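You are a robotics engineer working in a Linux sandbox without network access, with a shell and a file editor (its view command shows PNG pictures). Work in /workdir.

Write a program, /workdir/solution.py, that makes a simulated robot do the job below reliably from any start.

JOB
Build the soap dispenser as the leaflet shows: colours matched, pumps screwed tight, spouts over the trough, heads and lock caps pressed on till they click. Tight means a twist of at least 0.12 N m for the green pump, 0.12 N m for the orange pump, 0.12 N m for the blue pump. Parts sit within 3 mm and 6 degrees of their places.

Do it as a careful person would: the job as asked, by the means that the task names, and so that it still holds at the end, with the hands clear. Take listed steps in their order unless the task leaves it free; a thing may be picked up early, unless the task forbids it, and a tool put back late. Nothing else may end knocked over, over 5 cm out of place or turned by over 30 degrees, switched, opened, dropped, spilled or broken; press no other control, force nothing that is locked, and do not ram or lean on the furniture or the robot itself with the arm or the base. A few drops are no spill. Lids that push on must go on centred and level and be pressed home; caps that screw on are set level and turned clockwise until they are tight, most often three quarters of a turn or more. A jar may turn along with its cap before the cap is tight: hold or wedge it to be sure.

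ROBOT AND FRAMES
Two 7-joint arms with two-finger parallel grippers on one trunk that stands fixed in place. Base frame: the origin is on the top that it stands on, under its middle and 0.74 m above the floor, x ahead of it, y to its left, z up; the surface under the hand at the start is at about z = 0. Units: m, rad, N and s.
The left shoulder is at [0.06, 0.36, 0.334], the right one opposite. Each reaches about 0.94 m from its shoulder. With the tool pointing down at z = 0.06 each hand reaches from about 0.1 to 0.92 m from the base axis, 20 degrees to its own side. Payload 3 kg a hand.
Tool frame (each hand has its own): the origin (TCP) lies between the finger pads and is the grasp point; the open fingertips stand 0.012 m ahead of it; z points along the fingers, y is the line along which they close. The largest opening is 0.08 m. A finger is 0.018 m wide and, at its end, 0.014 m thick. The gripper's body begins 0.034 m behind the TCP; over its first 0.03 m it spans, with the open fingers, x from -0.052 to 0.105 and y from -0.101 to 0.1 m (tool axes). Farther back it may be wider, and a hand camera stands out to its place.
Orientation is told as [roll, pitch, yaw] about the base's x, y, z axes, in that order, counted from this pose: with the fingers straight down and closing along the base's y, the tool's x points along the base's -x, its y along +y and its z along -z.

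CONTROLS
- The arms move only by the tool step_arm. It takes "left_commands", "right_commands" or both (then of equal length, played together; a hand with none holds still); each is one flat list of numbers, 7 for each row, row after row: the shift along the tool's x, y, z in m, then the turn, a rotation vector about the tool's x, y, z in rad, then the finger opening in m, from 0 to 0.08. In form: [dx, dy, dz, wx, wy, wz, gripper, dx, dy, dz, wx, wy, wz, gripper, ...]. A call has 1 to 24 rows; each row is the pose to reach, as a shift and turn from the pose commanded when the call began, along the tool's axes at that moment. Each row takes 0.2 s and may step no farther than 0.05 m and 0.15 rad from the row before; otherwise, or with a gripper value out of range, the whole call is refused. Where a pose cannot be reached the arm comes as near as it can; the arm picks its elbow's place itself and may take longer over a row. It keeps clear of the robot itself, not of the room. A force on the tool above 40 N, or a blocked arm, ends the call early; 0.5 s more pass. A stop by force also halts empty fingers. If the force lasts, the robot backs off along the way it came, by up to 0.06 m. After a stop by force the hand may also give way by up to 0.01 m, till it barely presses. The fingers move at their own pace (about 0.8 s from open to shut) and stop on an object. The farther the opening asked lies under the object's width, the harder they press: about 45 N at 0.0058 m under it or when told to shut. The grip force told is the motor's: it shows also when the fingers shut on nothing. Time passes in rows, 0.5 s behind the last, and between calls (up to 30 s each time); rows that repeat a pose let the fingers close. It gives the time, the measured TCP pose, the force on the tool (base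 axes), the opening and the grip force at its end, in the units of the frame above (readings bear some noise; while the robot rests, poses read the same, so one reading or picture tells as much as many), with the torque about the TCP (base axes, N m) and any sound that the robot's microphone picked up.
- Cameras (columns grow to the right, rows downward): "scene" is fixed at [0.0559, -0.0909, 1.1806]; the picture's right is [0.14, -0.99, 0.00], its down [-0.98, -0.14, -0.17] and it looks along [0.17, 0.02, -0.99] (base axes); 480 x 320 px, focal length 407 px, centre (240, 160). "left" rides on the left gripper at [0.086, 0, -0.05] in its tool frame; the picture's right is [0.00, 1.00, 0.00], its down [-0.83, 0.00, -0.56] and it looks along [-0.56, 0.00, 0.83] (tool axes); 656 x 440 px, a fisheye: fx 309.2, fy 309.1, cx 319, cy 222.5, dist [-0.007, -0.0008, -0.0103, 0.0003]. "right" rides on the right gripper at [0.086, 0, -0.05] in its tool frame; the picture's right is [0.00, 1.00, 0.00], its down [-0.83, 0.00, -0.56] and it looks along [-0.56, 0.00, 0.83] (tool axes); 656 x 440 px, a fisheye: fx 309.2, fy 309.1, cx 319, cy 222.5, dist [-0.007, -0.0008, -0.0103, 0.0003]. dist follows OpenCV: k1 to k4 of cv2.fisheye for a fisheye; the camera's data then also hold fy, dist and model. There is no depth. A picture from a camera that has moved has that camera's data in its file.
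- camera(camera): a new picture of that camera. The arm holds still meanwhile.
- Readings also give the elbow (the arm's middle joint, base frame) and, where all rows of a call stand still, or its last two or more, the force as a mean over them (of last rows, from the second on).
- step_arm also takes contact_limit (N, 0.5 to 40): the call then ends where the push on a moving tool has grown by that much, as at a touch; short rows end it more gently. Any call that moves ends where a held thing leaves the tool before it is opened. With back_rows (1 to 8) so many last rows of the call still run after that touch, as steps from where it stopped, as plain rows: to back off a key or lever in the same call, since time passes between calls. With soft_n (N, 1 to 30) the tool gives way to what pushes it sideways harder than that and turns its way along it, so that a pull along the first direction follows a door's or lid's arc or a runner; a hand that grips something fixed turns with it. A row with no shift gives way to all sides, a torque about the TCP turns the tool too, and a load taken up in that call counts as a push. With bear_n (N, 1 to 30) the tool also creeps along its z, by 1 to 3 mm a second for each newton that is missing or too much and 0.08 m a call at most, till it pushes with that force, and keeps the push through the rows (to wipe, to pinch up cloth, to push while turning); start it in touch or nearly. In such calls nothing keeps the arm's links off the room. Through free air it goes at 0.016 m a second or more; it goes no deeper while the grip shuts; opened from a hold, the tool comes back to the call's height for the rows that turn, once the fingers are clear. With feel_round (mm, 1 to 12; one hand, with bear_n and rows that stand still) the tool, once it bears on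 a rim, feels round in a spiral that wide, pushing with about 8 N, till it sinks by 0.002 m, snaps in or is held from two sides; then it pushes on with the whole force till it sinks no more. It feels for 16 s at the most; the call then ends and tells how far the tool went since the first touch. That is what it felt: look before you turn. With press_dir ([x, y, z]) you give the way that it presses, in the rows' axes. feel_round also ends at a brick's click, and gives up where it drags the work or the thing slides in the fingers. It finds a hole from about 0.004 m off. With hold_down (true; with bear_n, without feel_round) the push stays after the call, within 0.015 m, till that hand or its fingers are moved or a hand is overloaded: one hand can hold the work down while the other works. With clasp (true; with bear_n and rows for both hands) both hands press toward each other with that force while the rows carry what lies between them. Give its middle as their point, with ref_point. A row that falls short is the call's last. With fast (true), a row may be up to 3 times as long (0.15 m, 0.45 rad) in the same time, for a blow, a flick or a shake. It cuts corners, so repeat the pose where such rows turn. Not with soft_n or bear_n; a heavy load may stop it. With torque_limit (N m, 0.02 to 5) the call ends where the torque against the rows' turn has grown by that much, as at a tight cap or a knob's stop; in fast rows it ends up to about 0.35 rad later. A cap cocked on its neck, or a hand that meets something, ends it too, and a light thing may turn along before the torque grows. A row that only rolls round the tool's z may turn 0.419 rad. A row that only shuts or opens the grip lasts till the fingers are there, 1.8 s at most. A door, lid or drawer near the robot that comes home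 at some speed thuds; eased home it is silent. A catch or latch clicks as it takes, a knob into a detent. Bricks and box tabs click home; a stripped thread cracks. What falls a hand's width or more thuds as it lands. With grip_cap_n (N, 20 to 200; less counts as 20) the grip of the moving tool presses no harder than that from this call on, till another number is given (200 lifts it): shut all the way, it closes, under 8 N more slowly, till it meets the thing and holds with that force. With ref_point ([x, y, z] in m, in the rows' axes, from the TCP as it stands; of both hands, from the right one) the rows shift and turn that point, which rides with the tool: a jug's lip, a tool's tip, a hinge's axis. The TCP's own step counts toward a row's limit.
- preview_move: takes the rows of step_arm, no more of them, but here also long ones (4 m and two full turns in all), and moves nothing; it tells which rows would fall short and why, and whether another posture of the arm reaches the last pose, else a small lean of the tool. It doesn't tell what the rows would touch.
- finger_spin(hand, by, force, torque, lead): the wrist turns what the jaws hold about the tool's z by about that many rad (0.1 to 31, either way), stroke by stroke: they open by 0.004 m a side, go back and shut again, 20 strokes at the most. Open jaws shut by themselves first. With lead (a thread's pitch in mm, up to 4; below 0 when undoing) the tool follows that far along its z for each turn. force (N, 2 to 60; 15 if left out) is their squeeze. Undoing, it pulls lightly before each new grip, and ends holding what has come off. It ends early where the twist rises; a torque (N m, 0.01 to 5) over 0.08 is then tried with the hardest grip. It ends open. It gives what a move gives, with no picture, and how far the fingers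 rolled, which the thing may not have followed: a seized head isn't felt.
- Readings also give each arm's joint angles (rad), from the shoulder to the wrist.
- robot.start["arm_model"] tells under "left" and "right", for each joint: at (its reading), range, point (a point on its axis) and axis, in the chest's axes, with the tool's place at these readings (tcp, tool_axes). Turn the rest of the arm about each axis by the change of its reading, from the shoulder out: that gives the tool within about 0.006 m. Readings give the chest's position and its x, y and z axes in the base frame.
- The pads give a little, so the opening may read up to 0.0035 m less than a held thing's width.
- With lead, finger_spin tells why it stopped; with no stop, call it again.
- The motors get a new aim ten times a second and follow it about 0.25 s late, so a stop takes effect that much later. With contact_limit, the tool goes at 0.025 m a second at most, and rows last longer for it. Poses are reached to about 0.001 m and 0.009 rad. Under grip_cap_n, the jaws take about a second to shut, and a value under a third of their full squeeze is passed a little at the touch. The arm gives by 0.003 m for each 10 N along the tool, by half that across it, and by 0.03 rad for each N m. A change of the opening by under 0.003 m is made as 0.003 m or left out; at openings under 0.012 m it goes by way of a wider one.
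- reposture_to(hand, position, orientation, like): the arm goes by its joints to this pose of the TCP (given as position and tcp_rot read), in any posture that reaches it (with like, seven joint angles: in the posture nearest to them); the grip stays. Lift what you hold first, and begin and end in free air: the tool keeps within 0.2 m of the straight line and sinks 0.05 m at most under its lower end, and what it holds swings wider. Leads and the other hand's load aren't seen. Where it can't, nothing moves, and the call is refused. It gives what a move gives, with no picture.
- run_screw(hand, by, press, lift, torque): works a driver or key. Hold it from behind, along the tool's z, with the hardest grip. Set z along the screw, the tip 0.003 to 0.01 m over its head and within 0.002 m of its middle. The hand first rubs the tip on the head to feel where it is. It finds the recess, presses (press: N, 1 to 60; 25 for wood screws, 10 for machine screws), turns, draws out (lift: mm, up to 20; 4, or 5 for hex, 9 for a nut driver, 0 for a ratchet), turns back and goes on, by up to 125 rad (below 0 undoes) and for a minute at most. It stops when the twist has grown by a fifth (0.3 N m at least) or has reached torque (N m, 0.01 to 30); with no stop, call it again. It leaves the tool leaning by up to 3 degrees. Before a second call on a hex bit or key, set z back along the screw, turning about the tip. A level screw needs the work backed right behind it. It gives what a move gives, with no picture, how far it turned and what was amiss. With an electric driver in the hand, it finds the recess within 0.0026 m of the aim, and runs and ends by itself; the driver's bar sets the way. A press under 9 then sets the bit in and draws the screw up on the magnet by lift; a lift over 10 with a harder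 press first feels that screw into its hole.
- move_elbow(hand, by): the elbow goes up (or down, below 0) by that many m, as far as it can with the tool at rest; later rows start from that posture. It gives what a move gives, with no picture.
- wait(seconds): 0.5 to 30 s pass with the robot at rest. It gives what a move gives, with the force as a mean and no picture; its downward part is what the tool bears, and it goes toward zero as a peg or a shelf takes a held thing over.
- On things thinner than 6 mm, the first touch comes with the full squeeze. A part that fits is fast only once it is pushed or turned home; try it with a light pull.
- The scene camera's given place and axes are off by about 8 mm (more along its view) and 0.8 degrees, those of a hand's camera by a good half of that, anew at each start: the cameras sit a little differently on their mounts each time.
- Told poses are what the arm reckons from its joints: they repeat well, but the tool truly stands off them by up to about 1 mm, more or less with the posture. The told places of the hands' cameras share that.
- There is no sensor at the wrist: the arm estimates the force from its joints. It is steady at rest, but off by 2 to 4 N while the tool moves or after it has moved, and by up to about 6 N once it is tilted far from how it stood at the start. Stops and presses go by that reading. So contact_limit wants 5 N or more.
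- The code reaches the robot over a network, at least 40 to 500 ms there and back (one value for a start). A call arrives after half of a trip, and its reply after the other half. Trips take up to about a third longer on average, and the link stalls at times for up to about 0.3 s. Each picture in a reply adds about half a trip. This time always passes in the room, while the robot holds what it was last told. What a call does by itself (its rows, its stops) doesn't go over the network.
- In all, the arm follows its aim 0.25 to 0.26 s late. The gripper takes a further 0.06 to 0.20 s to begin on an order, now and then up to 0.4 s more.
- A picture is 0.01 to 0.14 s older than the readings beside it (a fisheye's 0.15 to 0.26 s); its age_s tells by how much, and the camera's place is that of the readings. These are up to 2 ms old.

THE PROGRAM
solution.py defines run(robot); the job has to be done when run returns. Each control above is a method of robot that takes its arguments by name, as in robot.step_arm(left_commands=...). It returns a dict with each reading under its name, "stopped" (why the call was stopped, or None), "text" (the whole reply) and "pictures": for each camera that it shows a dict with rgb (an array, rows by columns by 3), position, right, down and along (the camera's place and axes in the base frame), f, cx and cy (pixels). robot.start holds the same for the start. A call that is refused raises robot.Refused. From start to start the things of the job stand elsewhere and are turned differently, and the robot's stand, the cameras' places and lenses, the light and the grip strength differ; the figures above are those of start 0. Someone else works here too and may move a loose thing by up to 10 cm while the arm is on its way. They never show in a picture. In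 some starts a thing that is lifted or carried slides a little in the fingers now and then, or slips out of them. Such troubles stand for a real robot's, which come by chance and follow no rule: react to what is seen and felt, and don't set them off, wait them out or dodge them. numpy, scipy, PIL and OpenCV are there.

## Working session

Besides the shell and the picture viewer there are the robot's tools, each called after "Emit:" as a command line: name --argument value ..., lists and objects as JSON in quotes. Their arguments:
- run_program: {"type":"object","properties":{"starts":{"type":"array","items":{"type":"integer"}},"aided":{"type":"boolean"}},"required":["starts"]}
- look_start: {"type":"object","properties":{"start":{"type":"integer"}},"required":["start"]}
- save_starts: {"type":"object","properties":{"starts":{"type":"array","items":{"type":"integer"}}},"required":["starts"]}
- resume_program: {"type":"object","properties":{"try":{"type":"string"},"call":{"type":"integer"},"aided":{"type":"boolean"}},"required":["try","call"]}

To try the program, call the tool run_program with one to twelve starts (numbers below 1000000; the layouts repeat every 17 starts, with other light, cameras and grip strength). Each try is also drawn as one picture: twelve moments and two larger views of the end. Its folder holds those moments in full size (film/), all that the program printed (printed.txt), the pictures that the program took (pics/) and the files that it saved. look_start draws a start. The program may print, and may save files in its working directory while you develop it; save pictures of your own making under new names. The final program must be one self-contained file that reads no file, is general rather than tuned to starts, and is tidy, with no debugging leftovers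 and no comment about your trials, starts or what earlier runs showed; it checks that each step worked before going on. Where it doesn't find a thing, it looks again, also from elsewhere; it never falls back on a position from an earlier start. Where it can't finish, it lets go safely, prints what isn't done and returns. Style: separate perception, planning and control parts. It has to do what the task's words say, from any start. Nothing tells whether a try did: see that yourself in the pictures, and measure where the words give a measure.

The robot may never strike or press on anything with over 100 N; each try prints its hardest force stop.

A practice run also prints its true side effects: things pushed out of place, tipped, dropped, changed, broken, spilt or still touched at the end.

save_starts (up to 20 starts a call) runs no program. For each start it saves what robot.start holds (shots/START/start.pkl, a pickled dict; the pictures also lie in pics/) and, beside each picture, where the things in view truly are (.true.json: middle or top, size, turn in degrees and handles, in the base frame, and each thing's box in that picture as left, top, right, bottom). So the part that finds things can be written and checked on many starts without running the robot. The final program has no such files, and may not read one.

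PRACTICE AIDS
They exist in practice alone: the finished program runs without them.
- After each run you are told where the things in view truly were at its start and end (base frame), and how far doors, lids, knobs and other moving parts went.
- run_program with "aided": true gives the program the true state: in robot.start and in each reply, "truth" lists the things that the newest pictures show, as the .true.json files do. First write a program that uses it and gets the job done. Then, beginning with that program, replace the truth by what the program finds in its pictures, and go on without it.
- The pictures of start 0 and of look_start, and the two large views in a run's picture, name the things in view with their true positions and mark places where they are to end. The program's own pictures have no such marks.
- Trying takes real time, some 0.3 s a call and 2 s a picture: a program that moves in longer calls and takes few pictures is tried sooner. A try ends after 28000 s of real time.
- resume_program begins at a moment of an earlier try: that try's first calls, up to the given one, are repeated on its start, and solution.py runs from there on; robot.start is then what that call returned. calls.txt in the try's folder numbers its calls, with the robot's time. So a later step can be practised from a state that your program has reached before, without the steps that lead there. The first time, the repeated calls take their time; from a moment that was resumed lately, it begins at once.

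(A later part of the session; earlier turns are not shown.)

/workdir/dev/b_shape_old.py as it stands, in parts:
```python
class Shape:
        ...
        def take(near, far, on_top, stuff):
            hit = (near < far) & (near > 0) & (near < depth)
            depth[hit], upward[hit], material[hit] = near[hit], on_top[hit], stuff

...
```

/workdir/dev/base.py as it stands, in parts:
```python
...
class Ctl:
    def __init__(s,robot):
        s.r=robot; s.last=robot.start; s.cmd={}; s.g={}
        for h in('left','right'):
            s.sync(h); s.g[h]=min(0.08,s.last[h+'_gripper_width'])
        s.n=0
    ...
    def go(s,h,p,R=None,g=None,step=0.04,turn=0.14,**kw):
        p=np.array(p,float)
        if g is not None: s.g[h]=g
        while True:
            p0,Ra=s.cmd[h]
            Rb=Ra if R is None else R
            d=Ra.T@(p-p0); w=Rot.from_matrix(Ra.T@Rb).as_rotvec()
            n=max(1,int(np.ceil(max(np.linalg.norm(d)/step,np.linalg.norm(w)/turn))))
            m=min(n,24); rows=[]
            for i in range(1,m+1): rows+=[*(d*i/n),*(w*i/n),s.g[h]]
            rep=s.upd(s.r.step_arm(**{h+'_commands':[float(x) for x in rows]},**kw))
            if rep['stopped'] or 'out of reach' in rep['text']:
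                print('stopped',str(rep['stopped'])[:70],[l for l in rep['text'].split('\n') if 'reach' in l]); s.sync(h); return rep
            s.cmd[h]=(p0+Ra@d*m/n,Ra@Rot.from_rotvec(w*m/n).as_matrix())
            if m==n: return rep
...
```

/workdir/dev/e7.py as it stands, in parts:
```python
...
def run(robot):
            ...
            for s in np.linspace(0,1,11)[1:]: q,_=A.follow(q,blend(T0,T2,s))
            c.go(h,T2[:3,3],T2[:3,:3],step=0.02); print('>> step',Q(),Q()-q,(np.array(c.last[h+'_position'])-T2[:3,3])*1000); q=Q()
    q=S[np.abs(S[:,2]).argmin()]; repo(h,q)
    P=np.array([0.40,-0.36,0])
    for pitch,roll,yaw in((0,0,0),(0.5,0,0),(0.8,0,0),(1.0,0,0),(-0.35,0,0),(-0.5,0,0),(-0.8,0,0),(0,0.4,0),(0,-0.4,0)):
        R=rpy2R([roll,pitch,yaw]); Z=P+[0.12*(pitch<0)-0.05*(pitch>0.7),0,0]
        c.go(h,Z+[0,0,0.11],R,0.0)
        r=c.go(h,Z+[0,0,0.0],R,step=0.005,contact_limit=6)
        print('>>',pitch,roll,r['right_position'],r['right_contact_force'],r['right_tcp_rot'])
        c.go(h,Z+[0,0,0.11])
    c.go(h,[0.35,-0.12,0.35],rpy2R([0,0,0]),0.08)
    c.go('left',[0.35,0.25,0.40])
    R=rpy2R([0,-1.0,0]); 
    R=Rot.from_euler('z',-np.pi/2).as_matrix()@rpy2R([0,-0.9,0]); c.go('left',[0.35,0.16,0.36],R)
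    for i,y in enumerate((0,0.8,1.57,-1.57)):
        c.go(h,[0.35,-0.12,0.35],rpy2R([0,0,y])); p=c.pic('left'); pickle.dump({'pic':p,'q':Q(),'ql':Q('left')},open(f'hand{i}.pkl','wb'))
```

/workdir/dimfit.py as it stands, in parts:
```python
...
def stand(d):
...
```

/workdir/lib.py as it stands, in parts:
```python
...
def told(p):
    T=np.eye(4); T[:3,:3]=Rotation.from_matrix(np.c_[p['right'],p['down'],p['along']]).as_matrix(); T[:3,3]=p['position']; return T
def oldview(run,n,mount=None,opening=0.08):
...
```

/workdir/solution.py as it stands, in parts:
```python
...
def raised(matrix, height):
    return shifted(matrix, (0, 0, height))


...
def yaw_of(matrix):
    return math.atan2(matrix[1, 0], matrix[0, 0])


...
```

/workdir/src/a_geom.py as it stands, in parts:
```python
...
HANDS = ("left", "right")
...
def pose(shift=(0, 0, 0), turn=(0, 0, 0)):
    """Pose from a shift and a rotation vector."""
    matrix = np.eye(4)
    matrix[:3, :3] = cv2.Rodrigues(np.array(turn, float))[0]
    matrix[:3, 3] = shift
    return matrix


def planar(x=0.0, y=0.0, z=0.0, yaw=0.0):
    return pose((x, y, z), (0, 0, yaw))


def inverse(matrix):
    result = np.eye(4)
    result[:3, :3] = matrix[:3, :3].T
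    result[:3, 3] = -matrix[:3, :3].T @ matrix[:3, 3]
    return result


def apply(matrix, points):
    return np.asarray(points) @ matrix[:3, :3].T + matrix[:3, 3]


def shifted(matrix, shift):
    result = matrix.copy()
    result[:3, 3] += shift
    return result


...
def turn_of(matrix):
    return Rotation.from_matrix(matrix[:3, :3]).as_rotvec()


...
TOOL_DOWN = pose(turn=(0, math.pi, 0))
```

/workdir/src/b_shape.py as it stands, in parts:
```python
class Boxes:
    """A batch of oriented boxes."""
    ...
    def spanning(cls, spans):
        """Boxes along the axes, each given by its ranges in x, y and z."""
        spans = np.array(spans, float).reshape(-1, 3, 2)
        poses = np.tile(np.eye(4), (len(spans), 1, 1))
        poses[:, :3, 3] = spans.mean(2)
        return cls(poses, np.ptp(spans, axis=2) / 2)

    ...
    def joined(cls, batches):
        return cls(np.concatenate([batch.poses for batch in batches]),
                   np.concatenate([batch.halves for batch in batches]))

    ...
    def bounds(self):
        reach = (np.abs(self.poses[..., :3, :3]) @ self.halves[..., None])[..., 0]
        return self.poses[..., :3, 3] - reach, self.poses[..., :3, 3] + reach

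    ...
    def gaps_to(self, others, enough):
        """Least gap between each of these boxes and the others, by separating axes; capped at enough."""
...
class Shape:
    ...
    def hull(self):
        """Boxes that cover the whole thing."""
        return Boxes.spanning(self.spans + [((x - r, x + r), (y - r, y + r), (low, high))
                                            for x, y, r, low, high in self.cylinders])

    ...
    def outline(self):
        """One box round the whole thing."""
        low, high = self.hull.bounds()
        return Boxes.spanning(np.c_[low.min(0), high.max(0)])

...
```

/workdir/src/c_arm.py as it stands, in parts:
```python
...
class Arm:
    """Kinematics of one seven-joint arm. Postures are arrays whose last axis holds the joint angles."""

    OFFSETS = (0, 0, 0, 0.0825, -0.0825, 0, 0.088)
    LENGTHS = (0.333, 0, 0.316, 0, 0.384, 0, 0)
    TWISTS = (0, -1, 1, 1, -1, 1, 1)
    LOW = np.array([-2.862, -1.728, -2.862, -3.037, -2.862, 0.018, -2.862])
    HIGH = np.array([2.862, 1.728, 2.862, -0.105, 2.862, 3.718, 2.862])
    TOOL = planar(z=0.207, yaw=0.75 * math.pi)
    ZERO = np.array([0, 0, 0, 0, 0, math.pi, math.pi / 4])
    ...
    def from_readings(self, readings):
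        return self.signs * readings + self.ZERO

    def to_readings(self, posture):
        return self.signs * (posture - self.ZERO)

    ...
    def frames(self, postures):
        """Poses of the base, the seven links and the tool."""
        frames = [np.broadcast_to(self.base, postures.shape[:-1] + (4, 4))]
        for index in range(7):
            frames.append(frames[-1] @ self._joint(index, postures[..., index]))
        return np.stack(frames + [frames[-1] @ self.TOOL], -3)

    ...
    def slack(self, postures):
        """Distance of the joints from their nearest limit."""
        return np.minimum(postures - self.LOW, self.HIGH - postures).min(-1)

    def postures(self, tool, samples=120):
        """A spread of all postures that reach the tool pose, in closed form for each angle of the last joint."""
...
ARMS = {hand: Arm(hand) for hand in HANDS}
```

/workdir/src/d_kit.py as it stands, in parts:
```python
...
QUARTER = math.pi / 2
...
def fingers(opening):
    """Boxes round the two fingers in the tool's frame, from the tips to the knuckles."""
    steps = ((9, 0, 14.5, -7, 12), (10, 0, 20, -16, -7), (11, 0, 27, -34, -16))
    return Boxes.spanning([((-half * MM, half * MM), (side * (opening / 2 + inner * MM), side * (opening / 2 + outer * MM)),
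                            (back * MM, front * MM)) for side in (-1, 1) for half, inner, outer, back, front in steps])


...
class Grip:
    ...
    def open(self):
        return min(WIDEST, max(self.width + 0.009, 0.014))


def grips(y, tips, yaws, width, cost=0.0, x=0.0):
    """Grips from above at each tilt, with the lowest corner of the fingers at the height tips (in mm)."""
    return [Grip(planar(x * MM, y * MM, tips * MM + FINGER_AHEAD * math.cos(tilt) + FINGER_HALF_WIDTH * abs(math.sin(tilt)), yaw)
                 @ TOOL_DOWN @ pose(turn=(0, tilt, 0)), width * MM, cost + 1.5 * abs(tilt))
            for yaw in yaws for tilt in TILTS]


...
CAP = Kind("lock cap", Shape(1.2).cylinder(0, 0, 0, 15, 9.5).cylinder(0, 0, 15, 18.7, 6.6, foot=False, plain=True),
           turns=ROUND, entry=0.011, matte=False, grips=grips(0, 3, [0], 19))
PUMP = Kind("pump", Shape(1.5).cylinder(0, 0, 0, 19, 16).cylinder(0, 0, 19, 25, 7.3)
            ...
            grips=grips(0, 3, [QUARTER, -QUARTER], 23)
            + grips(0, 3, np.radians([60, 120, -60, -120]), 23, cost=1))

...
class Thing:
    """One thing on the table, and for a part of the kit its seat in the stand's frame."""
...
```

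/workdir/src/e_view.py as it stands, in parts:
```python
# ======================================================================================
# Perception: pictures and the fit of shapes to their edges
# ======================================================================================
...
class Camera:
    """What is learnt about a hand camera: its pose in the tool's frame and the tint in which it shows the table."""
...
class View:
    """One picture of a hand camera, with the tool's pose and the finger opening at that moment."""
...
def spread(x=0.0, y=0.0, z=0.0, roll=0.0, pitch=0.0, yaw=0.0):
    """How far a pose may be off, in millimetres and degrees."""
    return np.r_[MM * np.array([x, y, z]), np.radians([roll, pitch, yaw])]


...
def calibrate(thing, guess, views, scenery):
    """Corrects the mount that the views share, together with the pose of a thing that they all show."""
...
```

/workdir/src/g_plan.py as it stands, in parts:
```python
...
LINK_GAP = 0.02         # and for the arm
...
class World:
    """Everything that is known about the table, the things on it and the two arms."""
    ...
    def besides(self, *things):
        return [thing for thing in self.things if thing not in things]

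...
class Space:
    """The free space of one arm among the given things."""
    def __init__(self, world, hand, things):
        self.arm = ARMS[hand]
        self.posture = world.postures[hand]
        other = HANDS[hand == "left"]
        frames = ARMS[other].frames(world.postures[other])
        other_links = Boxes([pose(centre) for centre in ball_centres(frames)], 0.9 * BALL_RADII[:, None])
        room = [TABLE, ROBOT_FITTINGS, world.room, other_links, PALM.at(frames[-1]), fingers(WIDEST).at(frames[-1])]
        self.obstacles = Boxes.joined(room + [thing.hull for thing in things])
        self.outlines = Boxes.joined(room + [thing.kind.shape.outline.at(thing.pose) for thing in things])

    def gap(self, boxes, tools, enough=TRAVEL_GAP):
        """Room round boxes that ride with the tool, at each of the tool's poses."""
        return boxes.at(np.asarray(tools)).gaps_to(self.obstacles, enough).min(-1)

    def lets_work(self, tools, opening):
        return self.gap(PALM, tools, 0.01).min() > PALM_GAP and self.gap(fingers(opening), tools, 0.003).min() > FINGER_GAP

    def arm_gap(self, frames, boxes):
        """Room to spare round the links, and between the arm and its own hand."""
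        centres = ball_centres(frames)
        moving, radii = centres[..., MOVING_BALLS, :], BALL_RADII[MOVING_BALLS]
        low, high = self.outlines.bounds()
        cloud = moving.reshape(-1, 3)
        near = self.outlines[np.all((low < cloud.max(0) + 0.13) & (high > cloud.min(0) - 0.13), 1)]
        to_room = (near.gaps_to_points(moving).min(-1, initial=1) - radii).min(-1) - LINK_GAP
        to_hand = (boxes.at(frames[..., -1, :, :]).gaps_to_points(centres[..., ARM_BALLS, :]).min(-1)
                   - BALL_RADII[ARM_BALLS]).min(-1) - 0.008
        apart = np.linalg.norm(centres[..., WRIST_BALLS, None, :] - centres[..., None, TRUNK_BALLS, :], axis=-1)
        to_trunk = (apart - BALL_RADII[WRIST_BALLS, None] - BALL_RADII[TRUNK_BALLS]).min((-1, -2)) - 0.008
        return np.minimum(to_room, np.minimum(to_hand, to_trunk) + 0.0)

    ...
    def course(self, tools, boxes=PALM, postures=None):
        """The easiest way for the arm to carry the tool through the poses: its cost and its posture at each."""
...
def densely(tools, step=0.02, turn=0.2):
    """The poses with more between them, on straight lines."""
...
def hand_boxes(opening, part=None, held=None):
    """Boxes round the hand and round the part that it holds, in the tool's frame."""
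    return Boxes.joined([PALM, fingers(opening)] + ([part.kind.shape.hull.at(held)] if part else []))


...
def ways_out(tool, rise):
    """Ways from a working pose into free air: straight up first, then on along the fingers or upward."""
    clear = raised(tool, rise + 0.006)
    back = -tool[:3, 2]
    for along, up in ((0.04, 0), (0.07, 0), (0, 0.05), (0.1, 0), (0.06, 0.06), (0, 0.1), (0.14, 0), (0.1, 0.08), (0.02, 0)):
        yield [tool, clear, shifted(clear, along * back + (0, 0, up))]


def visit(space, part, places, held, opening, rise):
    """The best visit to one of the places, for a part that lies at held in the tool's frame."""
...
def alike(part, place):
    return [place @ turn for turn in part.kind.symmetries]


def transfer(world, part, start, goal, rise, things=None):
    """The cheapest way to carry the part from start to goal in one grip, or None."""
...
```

View /workdir/pics/a.png

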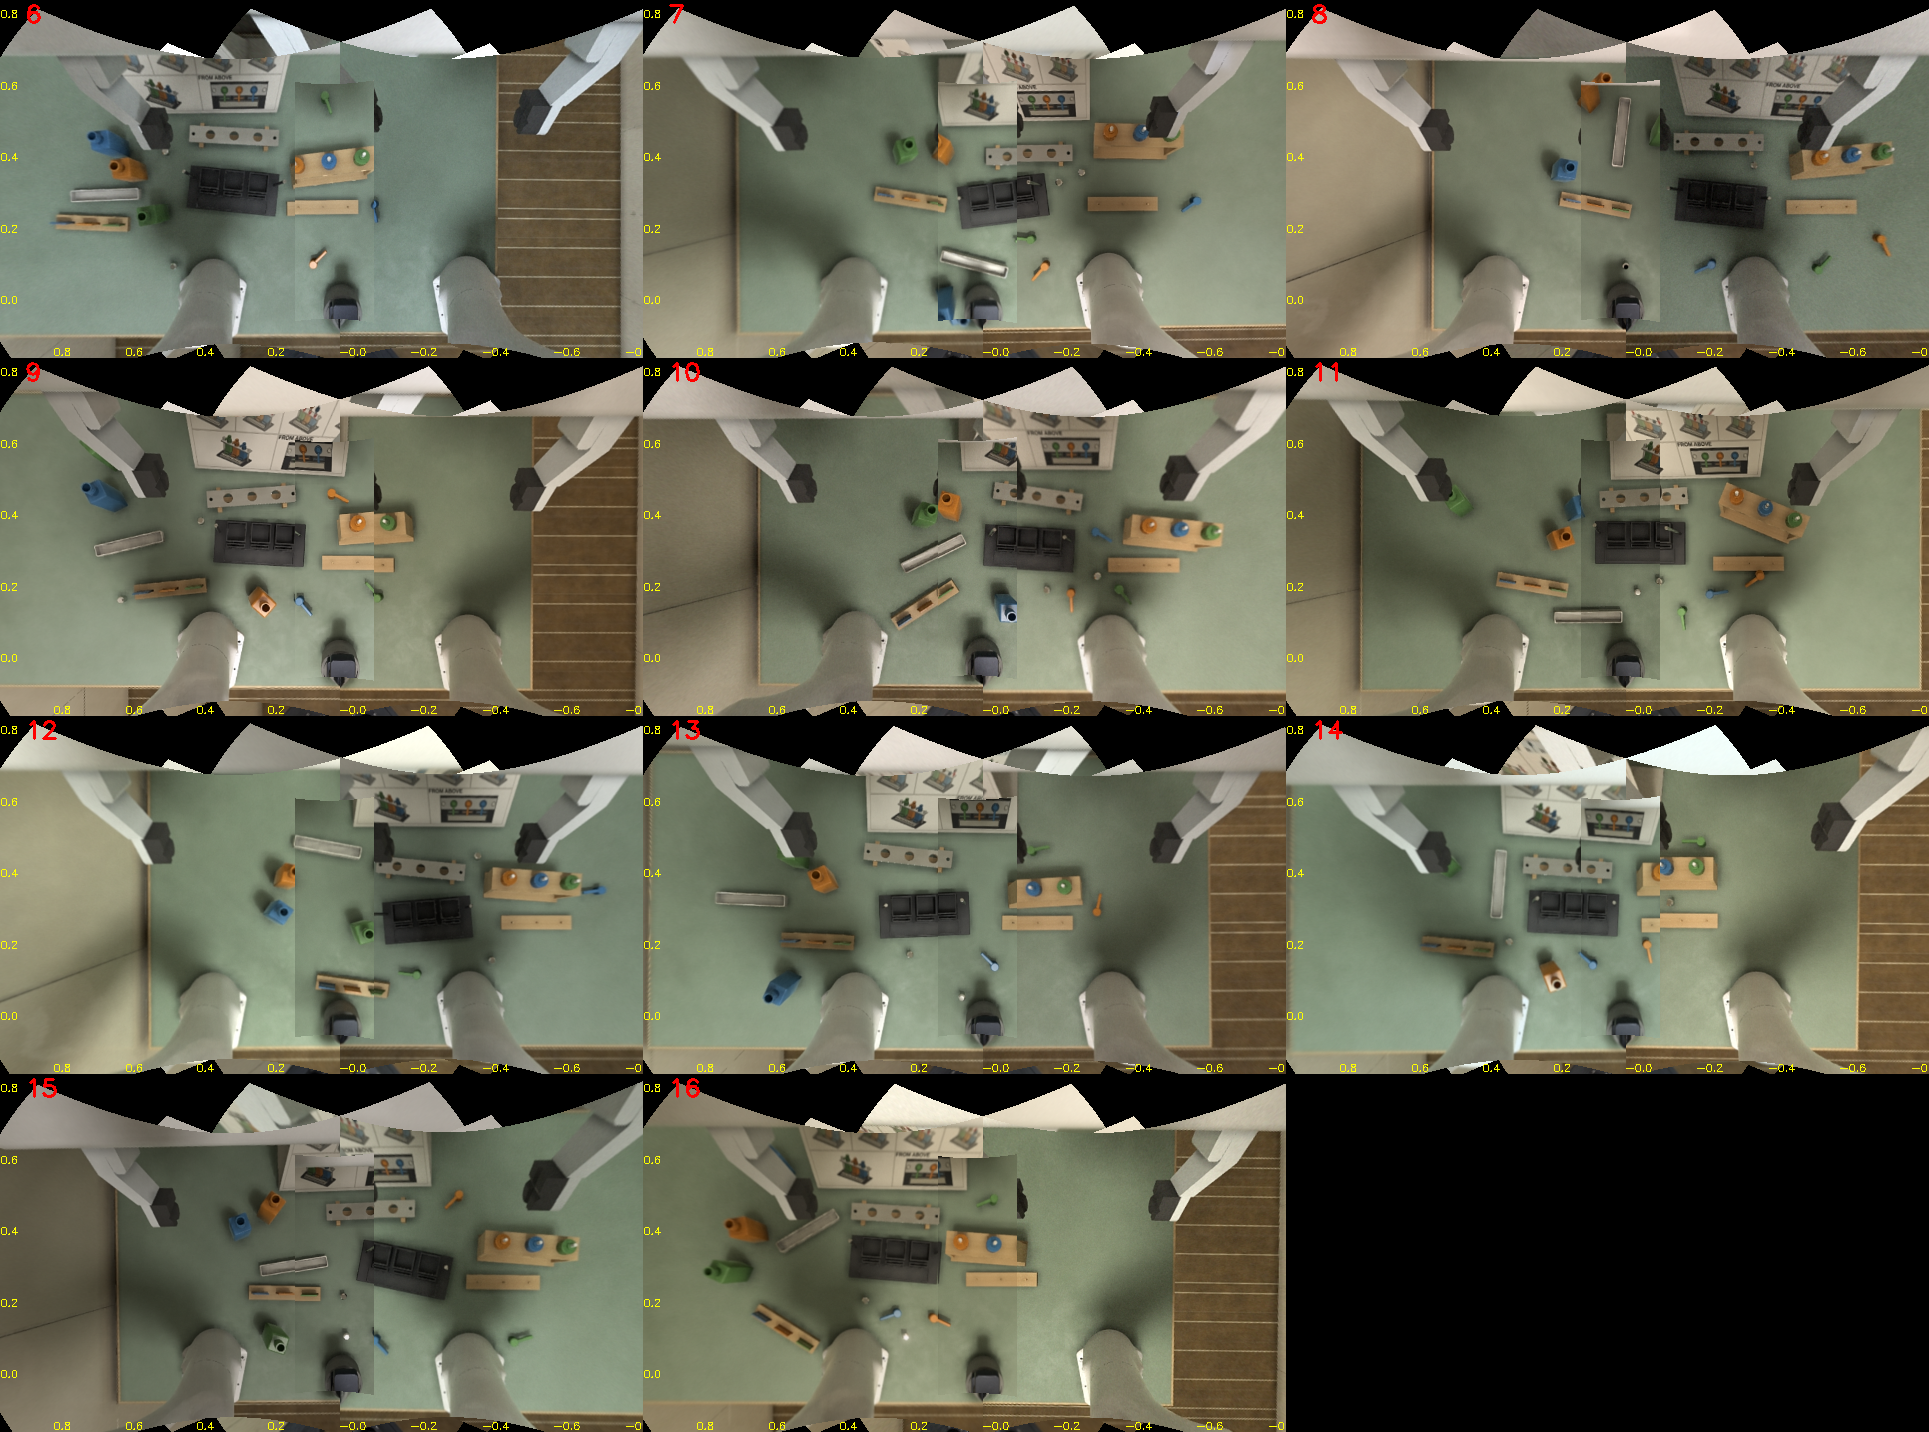

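```bash
cd /workdir; cat > src/h_control.py <<'EOF'
# ======================================================================================
# Control: one hand's moves, grip and camera
# ======================================================================================

class Trouble(Exception):
    """A step did not go as planned."""


def floats(values):
    return [float(value) for value in np.ravel(values)]


class Hand:
    """Drives one arm and keeps its latest readings."""

    def __init__(self, robot, world, name):
        self.robot, self.world, self.name = robot, world, name
        self.arm = ARMS[name]
        self.camera = None
        self._read(robot.start)
        self.aim = self.pose
        self.opening = min(WIDEST, self.width)
        self.part, self.held = None, None

    def _read(self, reply):
        def reading(key):
            return reply[f"{self.name}_{key}"]

        self.pose = pose(reading("position"), Rotation.from_euler("xyz", reading("tcp_rot")).as_rotvec()) @ TOOL_DOWN
        self.force, self.torque = np.array(reading("contact_force")), np.array(reading("torque"))
        self.width = reading("gripper_width")
        self.world.postures[self.name] = self.arm.from_readings(np.array(reading("joint angles")))
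        self.stopped = reply.get("stopped")
        self.text = reply.get("text", "")
        self.short = "out of reach" in self.text

    @property
    def boxes(self):
        return hand_boxes(self.width, self.part, self.held)

    def play(self, tools, **options):
        """Runs the tool through the poses, one row each. Tells whether it got to the end."""
        for first in range(0, len(tools), 24):
            steps = [inverse(self.aim) @ tool for tool in tools[first:first + 24]]
            rows = [[*step[:3, 3], *turn_of(step), self.opening] for step in steps]
            self._read(self.robot.step_arm(**{f"{self.name}_commands": floats(rows)}, **options))
            if self.stopped or self.short:
                self.aim = self.pose
                return False
            self.aim = self.aim @ steps[-1]
        return True

    def move(self, *tools, step=0.025, **options):
        return self.play(densely([self.aim, *tools], step, 0.12)[1:], **options)

    def open_to(self, opening):
        self.opening = opening
        return self.play([self.aim])

    def swing(self, posture):
        """A straight move of the joints."""
        tool = self.arm.tool(posture)
        angles = Rotation.from_matrix((tool @ TOOL_DOWN)[:3, :3]).as_euler("xyz")
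        self._read(self.robot.reposture_to(hand=self.name, position=floats(tool[:3, 3]), orientation=floats(angles),
                                           like=floats(self.arm.to_readings(posture))))
        self.aim = self.pose if self.stopped else tool

    def travel(self, posture):
        """Goes to the posture round everything that is known."""
        path = Space(self.world, self.name, self.world.besides(self.part)).path(posture, self.boxes)
        if path is None:
            raise Trouble(f"the {self.name} arm finds no free path")
        for goal in path:
            start = self.world.postures[self.name]
            count = math.ceil(np.abs((goal - start)[:6]).max() / 0.9 + 0.01)
            for stop in np.linspace(start, goal, count + 1)[1:]:
                try:
                    self.swing(stop)
                except self.robot.Refused as refusal:
                    raise Trouble(f"the {self.name} arm refuses its path ({refusal})")
                if self.stopped:
                    raise Trouble(f"the {self.name} arm was stopped on its way ({self.stopped})")

    def rest(self, seconds=0.5):
        self._read(self.robot.wait(seconds=seconds))

    def look(self):
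        self.rest()
        picture = self.robot.camera(camera=self.name)["pictures"][self.name]
        if self.camera is None:
            axes = Rotation.from_matrix(np.c_[picture["right"], picture["down"], picture["along"]])
            self.camera = Camera(inverse(self.pose) @ pose(picture["position"], axes.as_rotvec()), np.zeros(2))
        return View(picture, self.pose, self.width, self.camera)
EOF
cat > dev/stub0.py <<'EOF'
import pickle,time
np.set_printoptions(precision=3,suppress=True,linewidth=170)
def show(T): return f'{(T[:3,3]*1000).round(2)} rot {np.degrees(turn_of(T)).round(2)}'
def stub_world():
    w=World(); R=np.radians
    w.stand.pose=planar(0.287,-0.115,0,R(-98))
    P={'green bottle':(0.342,0.374,0,-97),'orange bottle':(0.157,0.097,0,57),'blue bottle':(0.544,0.278,0,27),'green name plate':(0.235,0.123,.006,-103),'orange name plate':(0.251,0.191,.006,-103),'blue name plate':(0.267,0.259,.006,-103),
    'lock bar':(0.42,-0.141,.012,-87),'trough':(0.419,0.169,0,-95),'green pump':(0.377,-0.501,.09,0),'orange pump':(0.362,-0.362,.09,0),'blue pump':(0.369,-0.431,.09,0),
    'green pump head':(0.209,-0.626,0,-15),'orange pump head':(0.466,-0.326,0,48),'blue pump head':(0.193,-0.505,0,-110)}
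    caps=[(0.261,0.046,0,0),(0.085,-0.135,0,0)]
    for p in w.parts:
        x,y,z,a=P.get(str(p)) or caps.pop(0); p.pose=planar(x,y,z,R(a))
        if p.kind is HEAD: p.pose=p.pose@planar(0,0.0205) if p.colour!='blue' else p.pose@planar(z=.009)@pose(turn=(R(22),0,0))@planar(0,.0205,-.01)
    w.fixtures=[Thing(HOLDER,pose=planar(0.251,0.191,0,R(-103))),Thing(RACK,pose=planar(0.369,-0.431,0,R(-84))),Thing(CRADLE,pose=planar(0.42,-0.141,0,R(-87))),Thing(BOARD,pose=planar(0.213,-0.44,0,R(-80)))]
    leaf=Boxes(pose((0.515,-0.18,0),(0,R(-59),0))[None]@planar(0.16,0,-0.02),(0.16,0.23,0.02))
    w.room=Boxes.joined([Boxes.spanning([((0.76,1.5),(-2,2),(0,2)),((-2,2),(0.63,2),(0,2)),((0.69,0.8),(-0.41,0.05),(0,0.28))]),leaf])
    return w
PARK=np.array([0,-0.55,0,-1.75,0,1.2,math.pi/4])
def mode_tint(v):
    t=v.raw_tint[20:-20:3,100:-100:3].reshape(-1,2); c=np.median(t,0)
    for r in(0.1,0.06,0.04,0.03,0.03): c=t[np.linalg.norm(t-c,axis=1)<r].mean(0)
    return c
def looking_at(point,away,yaw,pitch,mount):
    tool=planar(yaw=yaw)@pose(turn=(0,pitch,0))@TOOL_DOWN
    return shifted(tool,point-apply(tool@mount,(0,0,away)))
N=[0]
def keep(v,label,things,scen):
    N[0]+=1
    pickle.dump(dict(pic=dict(rgb=v.rgb,f=v.focal[0],fy=v.focal[1],cx=v.centre[0],cy=v.centre[1],dist=v.distortion),tool=v.tool,opening=2*(v.hand.poses[3,1,3]-v.hand.halves[3,1]+0.0015),mount=v.camera.mount,tint=v.camera.table_tint,label=label,
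      things=[(t.kind.name,t.colour,P) for t,P in things],scen=[(t.kind.name,t.colour,t.pose) for t in scen]),open(f'v{N[0]:03d}.pkl','wb'))
EOF
cat > t5.py <<'EOF'
from lib import *
exec(open('dev/stub0.py').read())
w=stub_world(); w.postures={h:PARK for h in HANDS}; print(ARMS['left'].tool(PARK))
for p in w.parts:
    t=time.time(); goal=w.stand.pose@p.seat; T=transfer(w,p,p.pose,goal,p.kind.entry)
    if T:
        g=T.grip.tool; t1=time.time()-t; t=time.time()
        S=Space(w,T.hand,w.things); p1=S.path(T.take.posture,hand_boxes(0.08)); w.postures[T.hand]=T.take.posture
        S=Space(w,T.hand,w.besides(p)); p2=S.path(T.leave.posture,hand_boxes(T.grip.width,p,inverse(g))); w.postures[T.hand]=PARK
        print(p,T.hand,'gripcost',round(T.grip.cost,2),round(T.take.cost,2),round(T.leave.cost,2),T.take.posture.round(2),T.leave.posture.round(2),p1 and len(p1),p2 and len(p2),round(t1,1),round(time.time()-t,1))
    else: print(p,'NONE',time.time()-t)
    p.pose=goal; p.seated=True
EOF
python t5.py
```

```text
[[-1.    -0.     0.     0.381]
 [-0.     1.    -0.     0.36 ]
 [-0.    -0.    -1.     0.656]
 [ 0.     0.     0.     1.   ]]
green name plate right gripcost 3.0 0.41 0.88 [ 1.12  0.33  0.09 -2.35 -0.06  2.67 -0.86] [ 0.97 -0.15 -0.03 -2.77 -0.01  2.62  1.87] 1 2 0.7 0.1
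orange name plate right gripcost 0.0 0.11 1.04 [ 1.21  0.47  0.03 -2.1  -0.02  2.56  0.69] [ 0.82 -0.07  0.03 -2.95  0.01  2.87  0.2 ] 1 2 0.9 0.1
blue name plate left gripcost 0.0 0.94 0.62 [ 0.6   0.23 -1.26 -2.77 -2.5   3.51  1.33] [-1.17  0.45 -0.03 -2.12  0.02  2.56  1.28] 1 2 0.7 0.1
trough NONE 1.2772963047027588
green bottle right gripcost 0.0 0.54 0.22 [ 1.16  1.05  0.08 -0.95 -0.08  2.01  2.14] [ 0.86 -0.23 -0.   -2.68 -0.    2.45  0.22] 1 1 0.5 0.0
orange bottle right gripcost 0.0 0.27 0.36 [ 0.19  0.37  1.1  -2.48 -0.63  2.56  0.03] [ 0.73 -0.41  0.03 -2.85  0.02  2.44  0.1 ] 2 2 0.5 0.8
blue bottle left gripcost 0.0 0.14 0.14 [-0.15  0.2  -0.02 -2.43  0.01  2.64  1.71] [-1.1   0.29 -0.05 -2.02  0.02  2.31  1.33] 1 2 0.2 0.1
lock bar NONE 0.00619053840637207
lock cap right gripcost 0.39 0.43 0.11 [ 1.27  0.36 -0.11 -2.34 -0.1   2.46  0.46] [ 0.92  0.11  0.   -2.35  0.    2.2   0.79] 1 2 2.1 0.1
lock cap left gripcost 0.0 0.19 0.09 [-1.2   0.39 -0.28 -2.39  0.28  2.75  0.9 ] [-1.12  0.46 -0.07 -1.87  0.04  2.33  1.28] 1 2 1.2 0.1
green pump right gripcost 0.0 0.34 0.18 [-0.42 -0.44  0.   -2.85  0.    2.4   0.89] [ 0.87 -0.29 -0.01 -2.66 -0.    2.36  0.22] 1 1 1.0 0.0
orange pump left gripcost 0.0 0.52 0.11 [-1.18  0.93  0.01 -0.93 -0.01  1.86  1.71] [-1.09  0.1   0.   -2.21 -0.    2.3   0.89] 1 1 5.3 0.0
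blue pump right gripcost 0.39 0.23 0.29 [-0.38 -0.36  0.16 -2.72  0.07  2.1   0.76] [ 0.57 -0.46  0.1  -2.75 -0.02  2.04  0.54] 1 1 3.7 0.0
green pump head right gripcost 0.0 0.71 0.24 [ 0.83  0.74 -1.41 -2.9   1.47  2.41  0.66] [ 0.56 -0.2   0.32 -2.69  0.11  2.5  -1.43] 2 3 0.2 1.3
orange pump head right gripcost 1.0 0.57 0.4 [ 0.1   0.06  0.02 -2.75 -0.    2.81  1.12] [ 0.85 -0.36 -0.1  -2.86 -0.06  2.5  -1.94] 1 1 0.1 0.0
blue pump head NONE 0.041748046875
```

```bash
cd /workdir; cat > t6.py <<'EOF'
from lib import *
exec(open('dev/stub0.py').read())
w=stub_world(); w.postures={h:PARK for h in HANDS}
for p in w.parts[:3]: p.pose=w.stand.pose@p.seat
p=w.parts[3]; g=p.kind.grips[0]; S=Space(w,'left',w.besides(p)); held=inverse(g.tool)
for P in alike(p,p.pose)+alike(p,w.stand.pose@p.seat):
    T=P@g.tool; print(S.gap(PALM,[T]),S.gap(fingers(g.open),[T]),PALM.gaps_to(p.kind.shape.hull.at(held), 0.01).min(), visit(S,p,[P],held,g.open,0.005) is not None)
    for tools in ways_out(T,0.005): print('  ',S.gap(hand_boxes(0.08,p,held),tools[-1:]),S.lets_work(densely(tools,0.01),g.open),S.gap(p.kind.shape.hull.at(held),densely(tools[1:],0.01)[1:],0.003).min())
EOF
python t6.py | head -50
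```

```text
[0.025] [0.006] 0.01 True
   [0.025] True 0.003
   [0.025] True 0.003
   [0.025] True 0.003
   [0.025] True 0.003
   [0.025] True 0.003
   [0.025] True 0.003
   [0.025] True 0.003
   [0.025] True 0.003
   [0.025] True 0.003
[0.025] [0.006] 0.01 True
   [0.025] True 0.003
   [0.025] True 0.003
   [0.025] True 0.003
   [0.025] True 0.003
   [0.025] True 0.003
   [0.025] True 0.003
   [0.025] True 0.003
   [0.025] True 0.003
   [0.025] True 0.003
[0.02] [0.002] 0.01 False
   [0.019] True 0.003
   [0.025] True 0.003
   [0.025] True 0.003
   [0.025] True 0.003
   [0.025] True 0.003
   [0.025] True 0.003
   [0.025] True 0.003
   [0.025] True 0.003
   [0.005] True 0.003
[0.02] [-0.007] 0.01 False
   [0.019] False 0.003
   [0.025] False 0.003
   [0.025] False 0.003
   [0.025] False 0.003
   [0.025] False 0.003
   [0.025] False 0.003
   [0.025] False 0.003
   [0.025] False 0.003
   [0.009] False 0.003
```

```bash
cd /workdir; cat > t6.py <<'EOF'
from lib import *
exec(open('dev/stub0.py').read())
w=stub_world(); w.postures={h:PARK for h in HANDS}
for p in w.parts[:3]: p.pose=w.stand.pose@p.seat
p=w.parts[3]
for g in p.kind.grips[0],p.kind.grips[7]:
  for h in HANDS:
    S=Space(w,h,w.besides(p)); held=inverse(g.tool); P=w.stand.pose@p.seat; T=P@g.tool
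    Q=S.arm.postures(T); print(h,len(Q),(S.arm.slack(Q)>.05).sum(),S.arm_gap(S.arm.frames(Q),PALM).max() if len(Q) else 0,S.course(next(ways_out(T,.005))) is not None,S.gap(fingers(g.open),[T]),S.lets_work([T],g.open), visit(S,p,[P],held,g.open,0.005) is not None, visit(S,p,alike(p,p.pose),held,g.open,0.005) is not None)
EOF
python t6.py | head -50
```

```text
left 58 56 -0.010499999999999784 False [0.002] True False True
right 136 121 -0.010499999999999756 False [0.002] True False True
left 61 58 -0.010499999999999673 False [0.002] True False True
right 144 131 -0.010499999999999728 False [0.002] True False True
```

```bash
cd /workdir; python - <<'EOF'
s=open('src/g_plan.py').read()
s=s.replace("""        self.outlines = Boxes.joined(room + [thing.kind.shape.outline.at(thing.pose) for thing in things])
""","")
s=s.replace("""        low, high = self.outlines.bounds()
        cloud = moving.reshape(-1, 3)
        near = self.outlines[np.all((low < cloud.max(0) + 0.13) & (high > cloud.min(0) - 0.13), 1)]
""","""        low, high = self.obstacles.bounds()
        cloud, margin = moving.reshape(-1, len(radii), 3), radii[:, None] + LINK_GAP + 0.03
        within = (low[:, None] < cloud.max(0) + margin) & (high[:, None] > cloud.min(0) - margin)
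        near = self.obstacles[within.all(2).any(1)]
""")
s=s.replace("np.minimum(to_hand, to_trunk) + 0.0)","np.minimum(to_hand, to_trunk))")
open('src/g_plan.py','w').write(s)
s=open('src/d_kit.py').read()
s=s.replace("""            + grips(0, 3, np.radians([60, 120, -60, -120]), 23, cost=1))""","""            + grips(0, 9, [QUARTER, -QUARTER], 23, cost=0.6) + grips(0, 6, np.radians([60, 120, -60, -120]), 23, cost=1.2))""")
s=s.replace("matte=False, grips=grips(0, 3, [0], 19))","matte=False, grips=grips(0, 3, [0], 19) + grips(0, 9.5, [0], 19, cost=2))")
open('src/d_kit.py','w').write(s)
EOF
python t5.py
cat > dev/e8.py <<'EOF'
def err(H,T):
    D=inverse(T)@H.pose; return np.r_[D[:3,3]*1000,turn_of(D)*1000].round(1)
def calib(H,w):
    views=[]; S=Space(w,H.name,w.things); c=apply(w.stand.pose,(0,0,0.02))
    if H.camera is None: v=H.look(); H.camera.table_tint=mode_tint(v)
    for yaw in np.radians([0,60,120,180,240,300]):
        for pitch,away in((0.0,0.25),(0.6,0.27)):
            T=looking_at(c,away,yaw,pitch,H.camera.mount)
            if S.gap(hand_boxes(0.08),[T])[0]<0.02: continue
            S=Space(w,H.name,w.things); k=S.course([T])
            if not k or k[0]>0.7: continue
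            H.travel(k[1][-1]); views.append(H.look())
    M=H.camera.mount; H.camera.table_tint=np.median([mode_tint(v) for v in views],0)
    f=calibrate(w.stand,w.stand.pose,views,w.besides(w.stand)); print('calib',H.name,len(views),show(f.pose),f.support,show(inverse(M)@H.camera.mount))
    for v in views:
        g=fit(w.stand,f.pose,[v],spread(1,1,1,.2,.2,.3),w.besides(w.stand)); print('   ',show(inverse(f.pose)@g.pose),round(g.support,2)); keep(v,'cal',[(w.stand,g.pose)],w.besides(w.stand))
    w.stand.pose=planar(*f.pose[:2,3],0,yaw_of(f.pose))
def run(robot):
    w=stub_world(); HS={h:Hand(robot,w,h) for h in HANDS}
    L=HS['left']; L.move(raised(L.aim,0.1))
    for H in HS.values(): H.travel(PARK)
    for H in HS.values(): calib(H,w); H.travel(PARK)
    pickle.dump(({h:(H.camera.mount,H.camera.table_tint) for h,H in HS.items()},w.stand.pose),open('cal.pkl','wb'))
    H=HS['right']; T=planar(0.3,-0.1,0.2,0.3)@TOOL_DOWN; H.travel(Space(w,'right',w.things).course([T])[1][-1]); print(err(H,T))
    rg=np.random.default_rng(1)
    for k in range(4):
        T2=T@pose(rg.normal(size=3)*0.01,rg.normal(size=3)*0.03); H.move(T2); print('move',err(H,T2)); H.rest(); print('rest',err(H,T2))
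        for j in range(4):
            H.move(T2@inverse(H.pose)@H.aim); print('  fix',err(H,T2),H.force)
        H.move(raised(H.aim,-0.005)); print('  down',err(H,raised(T2,-0.005)))
        H.move(raised(H.aim,-0.005),step=0.001); print('  down',err(H,raised(T2,-0.01)))
    for k in range(8): H.move(H.aim@pose((0.0002,0,0))); print('x+',err(H,raised(T2,-0.01)))
    for k in range(8): H.move(H.aim@pose((-0.0002,0,0))); print('x-',err(H,raised(T2,-0.01)))
    print(H.text)
EOF
cat > mk.sh <<'EOF'
#!/bin/sh
# usage: mk.sh [dev files...]
cd /workdir; { for f in src/*.py; do cat $f; printf '\n\n'; done; for f in "$@"; do cat $f; done; } > solution.py
EOF
chmod +x mk.sh; ./mk.sh dev/stub0.py dev/e8.py
```

```text
[[-1.    -0.     0.     0.381]
 [-0.     1.    -0.     0.36 ]
 [-0.    -0.    -1.     0.656]
 [ 0.     0.     0.     1.   ]]
green name plate right gripcost 0.79 0.35 0.78 [ 0.38  0.99  1.08 -1.71 -0.76  1.58  1.18] [ 1.15  0.05 -0.15 -2.74  2.12  2.88  1.42] 1 3 0.1 0.6
orange name plate right gripcost 0.0 0.11 0.67 [ 1.21  0.47  0.03 -2.1  -0.02  2.56  0.69] [ 0.82 -0.07  0.03 -2.95  0.01  2.87  0.2 ] 1 2 0.4 0.1
blue name plate right gripcost 0.39 0.23 0.67 [ 0.9   0.59  0.32 -2.03 -0.41  2.83 -2.17] [ 1.01 -0.24 -0.23 -2.92 -0.33  2.45  0.43] 1 2 0.5 0.1
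trough left gripcost 0.0 0.2 0.22 [-0.65  0.23  0.15 -2.65 -0.12  2.87 -1.08] [-1.19  0.26 -0.02 -2.4   0.01  2.66  1.28] 1 2 0.1 0.1
green bottle right gripcost 0.0 0.54 0.22 [ 1.16  1.05  0.08 -0.95 -0.08  2.01  2.14] [ 0.86 -0.23 -0.   -2.68 -0.    2.45  0.22] 1 1 0.5 0.0
orange bottle right gripcost 0.0 0.27 0.36 [ 0.19  0.37  1.1  -2.48 -0.63  2.56  0.03] [ 0.73 -0.41  0.03 -2.85  0.02  2.44  0.1 ] 2 2 0.5 0.8
blue bottle left gripcost 0.0 0.14 0.14 [-0.15  0.2  -0.02 -2.43  0.01  2.64  1.71] [-1.1   0.29 -0.05 -2.02  0.02  2.31  1.33] 1 2 0.2 0.1
lock bar NONE 0.00655674934387207
lock cap right gripcost 0.39 0.12 0.11 [ 1.27  0.36 -0.11 -2.34 -0.1   2.46  0.46] [ 0.92  0.11  0.   -2.35  0.    2.2   0.79] 1 2 2.3 0.1
lock cap left gripcost 0.0 0.19 0.09 [-1.2   0.39 -0.28 -2.39  0.28  2.75  0.9 ] [-1.12  0.46 -0.07 -1.87  0.04  2.33  1.28] 1 2 1.1 0.1
green pump right gripcost 0.0 0.34 0.18 [-0.42 -0.44  0.   -2.85  0.    2.4   0.89] [ 0.87 -0.29 -0.01 -2.66 -0.    2.36  0.22] 1 1 0.9 0.0
orange pump left gripcost 0.0 0.52 0.11 [-1.18  0.93  0.01 -0.93 -0.01  1.86  1.71] [-1.09  0.1   0.   -2.21 -0.    2.3   0.89] 1 1 5.2 0.0
blue pump right gripcost 0.39 0.23 0.29 [-0.38 -0.36  0.16 -2.72  0.07  2.1   0.76] [ 0.57 -0.46  0.1  -2.75 -0.02  2.04  0.54] 1 1 3.8 0.0
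green pump head right gripcost 0.0 0.71 0.24 [ 0.83  0.74 -1.41 -2.9   1.47  2.41  0.66] [ 0.56 -0.2   0.32 -2.69  0.11  2.5  -1.43] 2 3 0.2 1.6
orange pump head right gripcost 1.2 0.43 0.4 [ 0.1   0.05  0.02 -2.75 -0.    2.8   1.12] [ 0.85 -0.37 -0.1  -2.86 -0.06  2.49 -1.94] 1 1 0.1 0.0
blue pump head right gripcost 1.59 1.08 0.57 [-1.75  0.11  0.39 -2.9  -2.36  3.37 -0.5 ] [-0.13 -0.57  0.67 -2.88  0.71  2.15 -1.73] 1 2 0.1 0.1
```

Emit:
run_program --starts '[0]' --aided true

```text
start 0: the program crashed; ended at 169 s after 125 calls; force stops 0; side effects: none; picture: runs/011_start0/film.png
truly, at the start (base frame, m): dispenser stand middle [0.287, -0.115, 0.054], turned -98.0 degrees; green square bottle middle [0.342, 0.374, 0.051], turned -97.0 degrees; green name plate middle [0.235, 0.123, 0.022], turned -103.0 degrees; orange square bottle middle [0.157, 0.097, 0.051], turned 57.0 degrees; orange name plate middle [0.251, 0.191, 0.022], turned -103.0 degrees; blue square bottle middle [0.544, 0.278, 0.051], turned 27.0 degrees; blue name plate middle [0.267, 0.259, 0.022], turned -103.0 degrees; lock bar middle [0.42, -0.141, 0.015], turned -87.0 degrees; drip trough middle [0.419, 0.169, 0.009], turned -95.0 degrees; green pump middle [0.377, -0.501, 0.076], turned -84.0 degrees; green pump head middle [0.209, -0.626, 0.01], turned -15.0 degrees; orange pump middle [0.362, -0.362, 0.076], turned -84.0 degrees; orange pump head middle [0.466, -0.326, 0.01], turned 48.0 degrees; blue pump middle [0.369, -0.431, 0.076], turned -84.0 degrees; blue pump head middle [0.193, -0.505, 0.009], turned -110.0 degrees; lock cap middle [0.261, 0.046, 0.01], turned 110.0 degrees
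truly, at the end (base frame, m): dispenser stand middle [0.287, -0.115, 0.054], turned -98.0 degrees; green square bottle middle [0.342, 0.374, 0.051], turned -97.0 degrees; green name plate middle [0.235, 0.123, 0.022], turned -103.0 degrees; orange square bottle middle [0.157, 0.097, 0.051], turned 57.0 degrees; orange name plate middle [0.251, 0.191, 0.022], turned -103.0 degrees; blue square bottle middle [0.544, 0.278, 0.051], turned 27.0 degrees; blue name plate middle [0.267, 0.259, 0.022], turned -103.0 degrees; lock bar middle [0.42, -0.141, 0.015], turned -87.0 degrees; drip trough middle [0.419, 0.169, 0.009], turned -95.0 degrees; green pump middle [0.377, -0.501, 0.076], turned -84.0 degrees; orange pump middle [0.362, -0.362, 0.076], turned -84.0 degrees; orange pump head middle [0.466, -0.326, 0.01], turned 48.0 degrees; blue pump middle [0.369, -0.431, 0.076], turned -84.0 degrees; lock cap middle [0.261, 0.046, 0.01], turned 110.0 degrees; lock cap middle [0.096, -0.141, 0.01], turned -138.0 degrees; bar rest middle [0.42, -0.141, 0.006], turned -87.0 degrees
-2.4]
  down [-0.9  0.7 -0.5 -4.8 -0.8 -2.4]
move [ 0.4 -0.3  0.4  0.   0.8  1.7]
rest [ 0.4  0.  -0.1  0.   0.8  1.7]
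  fix [-0.6 -0.4  0.   0.   0.8  1.7] [ 0.3 -0.2  1.9]
  fix [ 0.3  1.  -0.1  0.   0.8  1.7] [ 1.4 -1.   2. ]
  fix [ 0.5 -0.3 -0.1 -1.  -1.4 -7.2] [ 1.3 -0.4  2.3]
  fix [-0.6 -0.3  0.  -1.   0.8  1.7] [1.3 0.  3. ]
  down [-0.6 -0.4  0.2 -1.   0.8  1.7]
  down [-0.8 -0.2  0.1 -1.   0.8  1.7]
move [ 0.3  0.5  0.   0.8 -0.9 -4.1]
rest [ 0.1  0.5 -0.1  0.6 -1.   2.9]
  fix [ 0.2 -0.3 -0.1  0.9 -0.9 -6.1] [0.9 0.3 1.7]
  fix [ 0.2 -0.3 -0.1  0.6 -1.   2.9] [0.2 0.5 2. ]
  fix [-0.   0.6  0.1  0.6 -1.   2.9] [0.8 0.5 1.8]
  fix [-1.  -0.2  0.2  0.9 -0.9 -6.1] [0.6 0.3 2. ]
  down [-0.7 -0.4  0.4  0.9  1.1 -6. ]
  down [-0.7 -0.5  0.1  0.8 -0.9 -4.1]
x+ [-0.7 -0.5  0.1  0.8 -0.9 -4.1]
x+ [ 0.1 -0.3  0.2  0.9 -0.9 -6.1]
x+ [ 0.  -0.4  0.2  0.8 -0.9 -4.1]
x+ [ 0.  -0.4  0.2  0.8 -0.9 -4.1]
x+ [ 1.2 -0.4  0.3  0.8 -0.9 -4.1]
x+ [ 1.1 -0.4  0.2  0.8 -0.9 -4.1]
x+ [ 1.1 -0.4  0.2  0.8 -0.9 -4.1]
x+ [ 1.1 -0.4  0.2  0.8 -0.9 -4.1]
x- [ 0.3 -0.4  1.8  0.8 -0.9 -4.1]
Traceback (most recent call last):
  File "solution.py", line 1190, in run
    for k in range(8): H.move(H.aim@pose((-0.0002,0,0))); print('x-',err(H,raised(T2,-0.01)))
                       ~~~~~~^^^^^^^^^^^^^^^^^^^^^^^^^^^
  File "solution.py", line 1086, in move
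    return self.play(densely([self.aim, *tools], step, 0.12)[1:], **options)
                     ~~~~~~~^^^^^^^^^^^^^^^^^^^^^^^^^^^^^^^^
  File "solution.py", line 944, in densely
    dense += [blend(a, b, share) for share in np.arange(1, count + 1) / count]
              ~~~~~^^^^^^^^^^^^^
  File "solution.py", line 85, in blend
    result = a @ pose(turn=share * turn_of(inverse(a) @ b))
                                   ~~~~~~~^^^^^^^^^^^^^^^^
  File "solution.py", line 60, in turn_of
    return Rotation.from_matrix(matrix[:3, :3]).as_rotvec()
           ~~~~~~~~~~~~~~~~~~~~^^^^^^^^^^^^^^^^
  File "scipy/spatial/transform/_rotation.pyx", line 1143, in scipy.spatial.transform._rotation.Rotation.from_matrix
ValueError: Non-positive determinant (left-handed or null coordinate frame) in rotation matrix 0: [[  4738.802  -2216.234 -14507.355]
 [ -2216.234   1036.484   6784.773]
 [-14507.355   6784.773  44412.776]].
```

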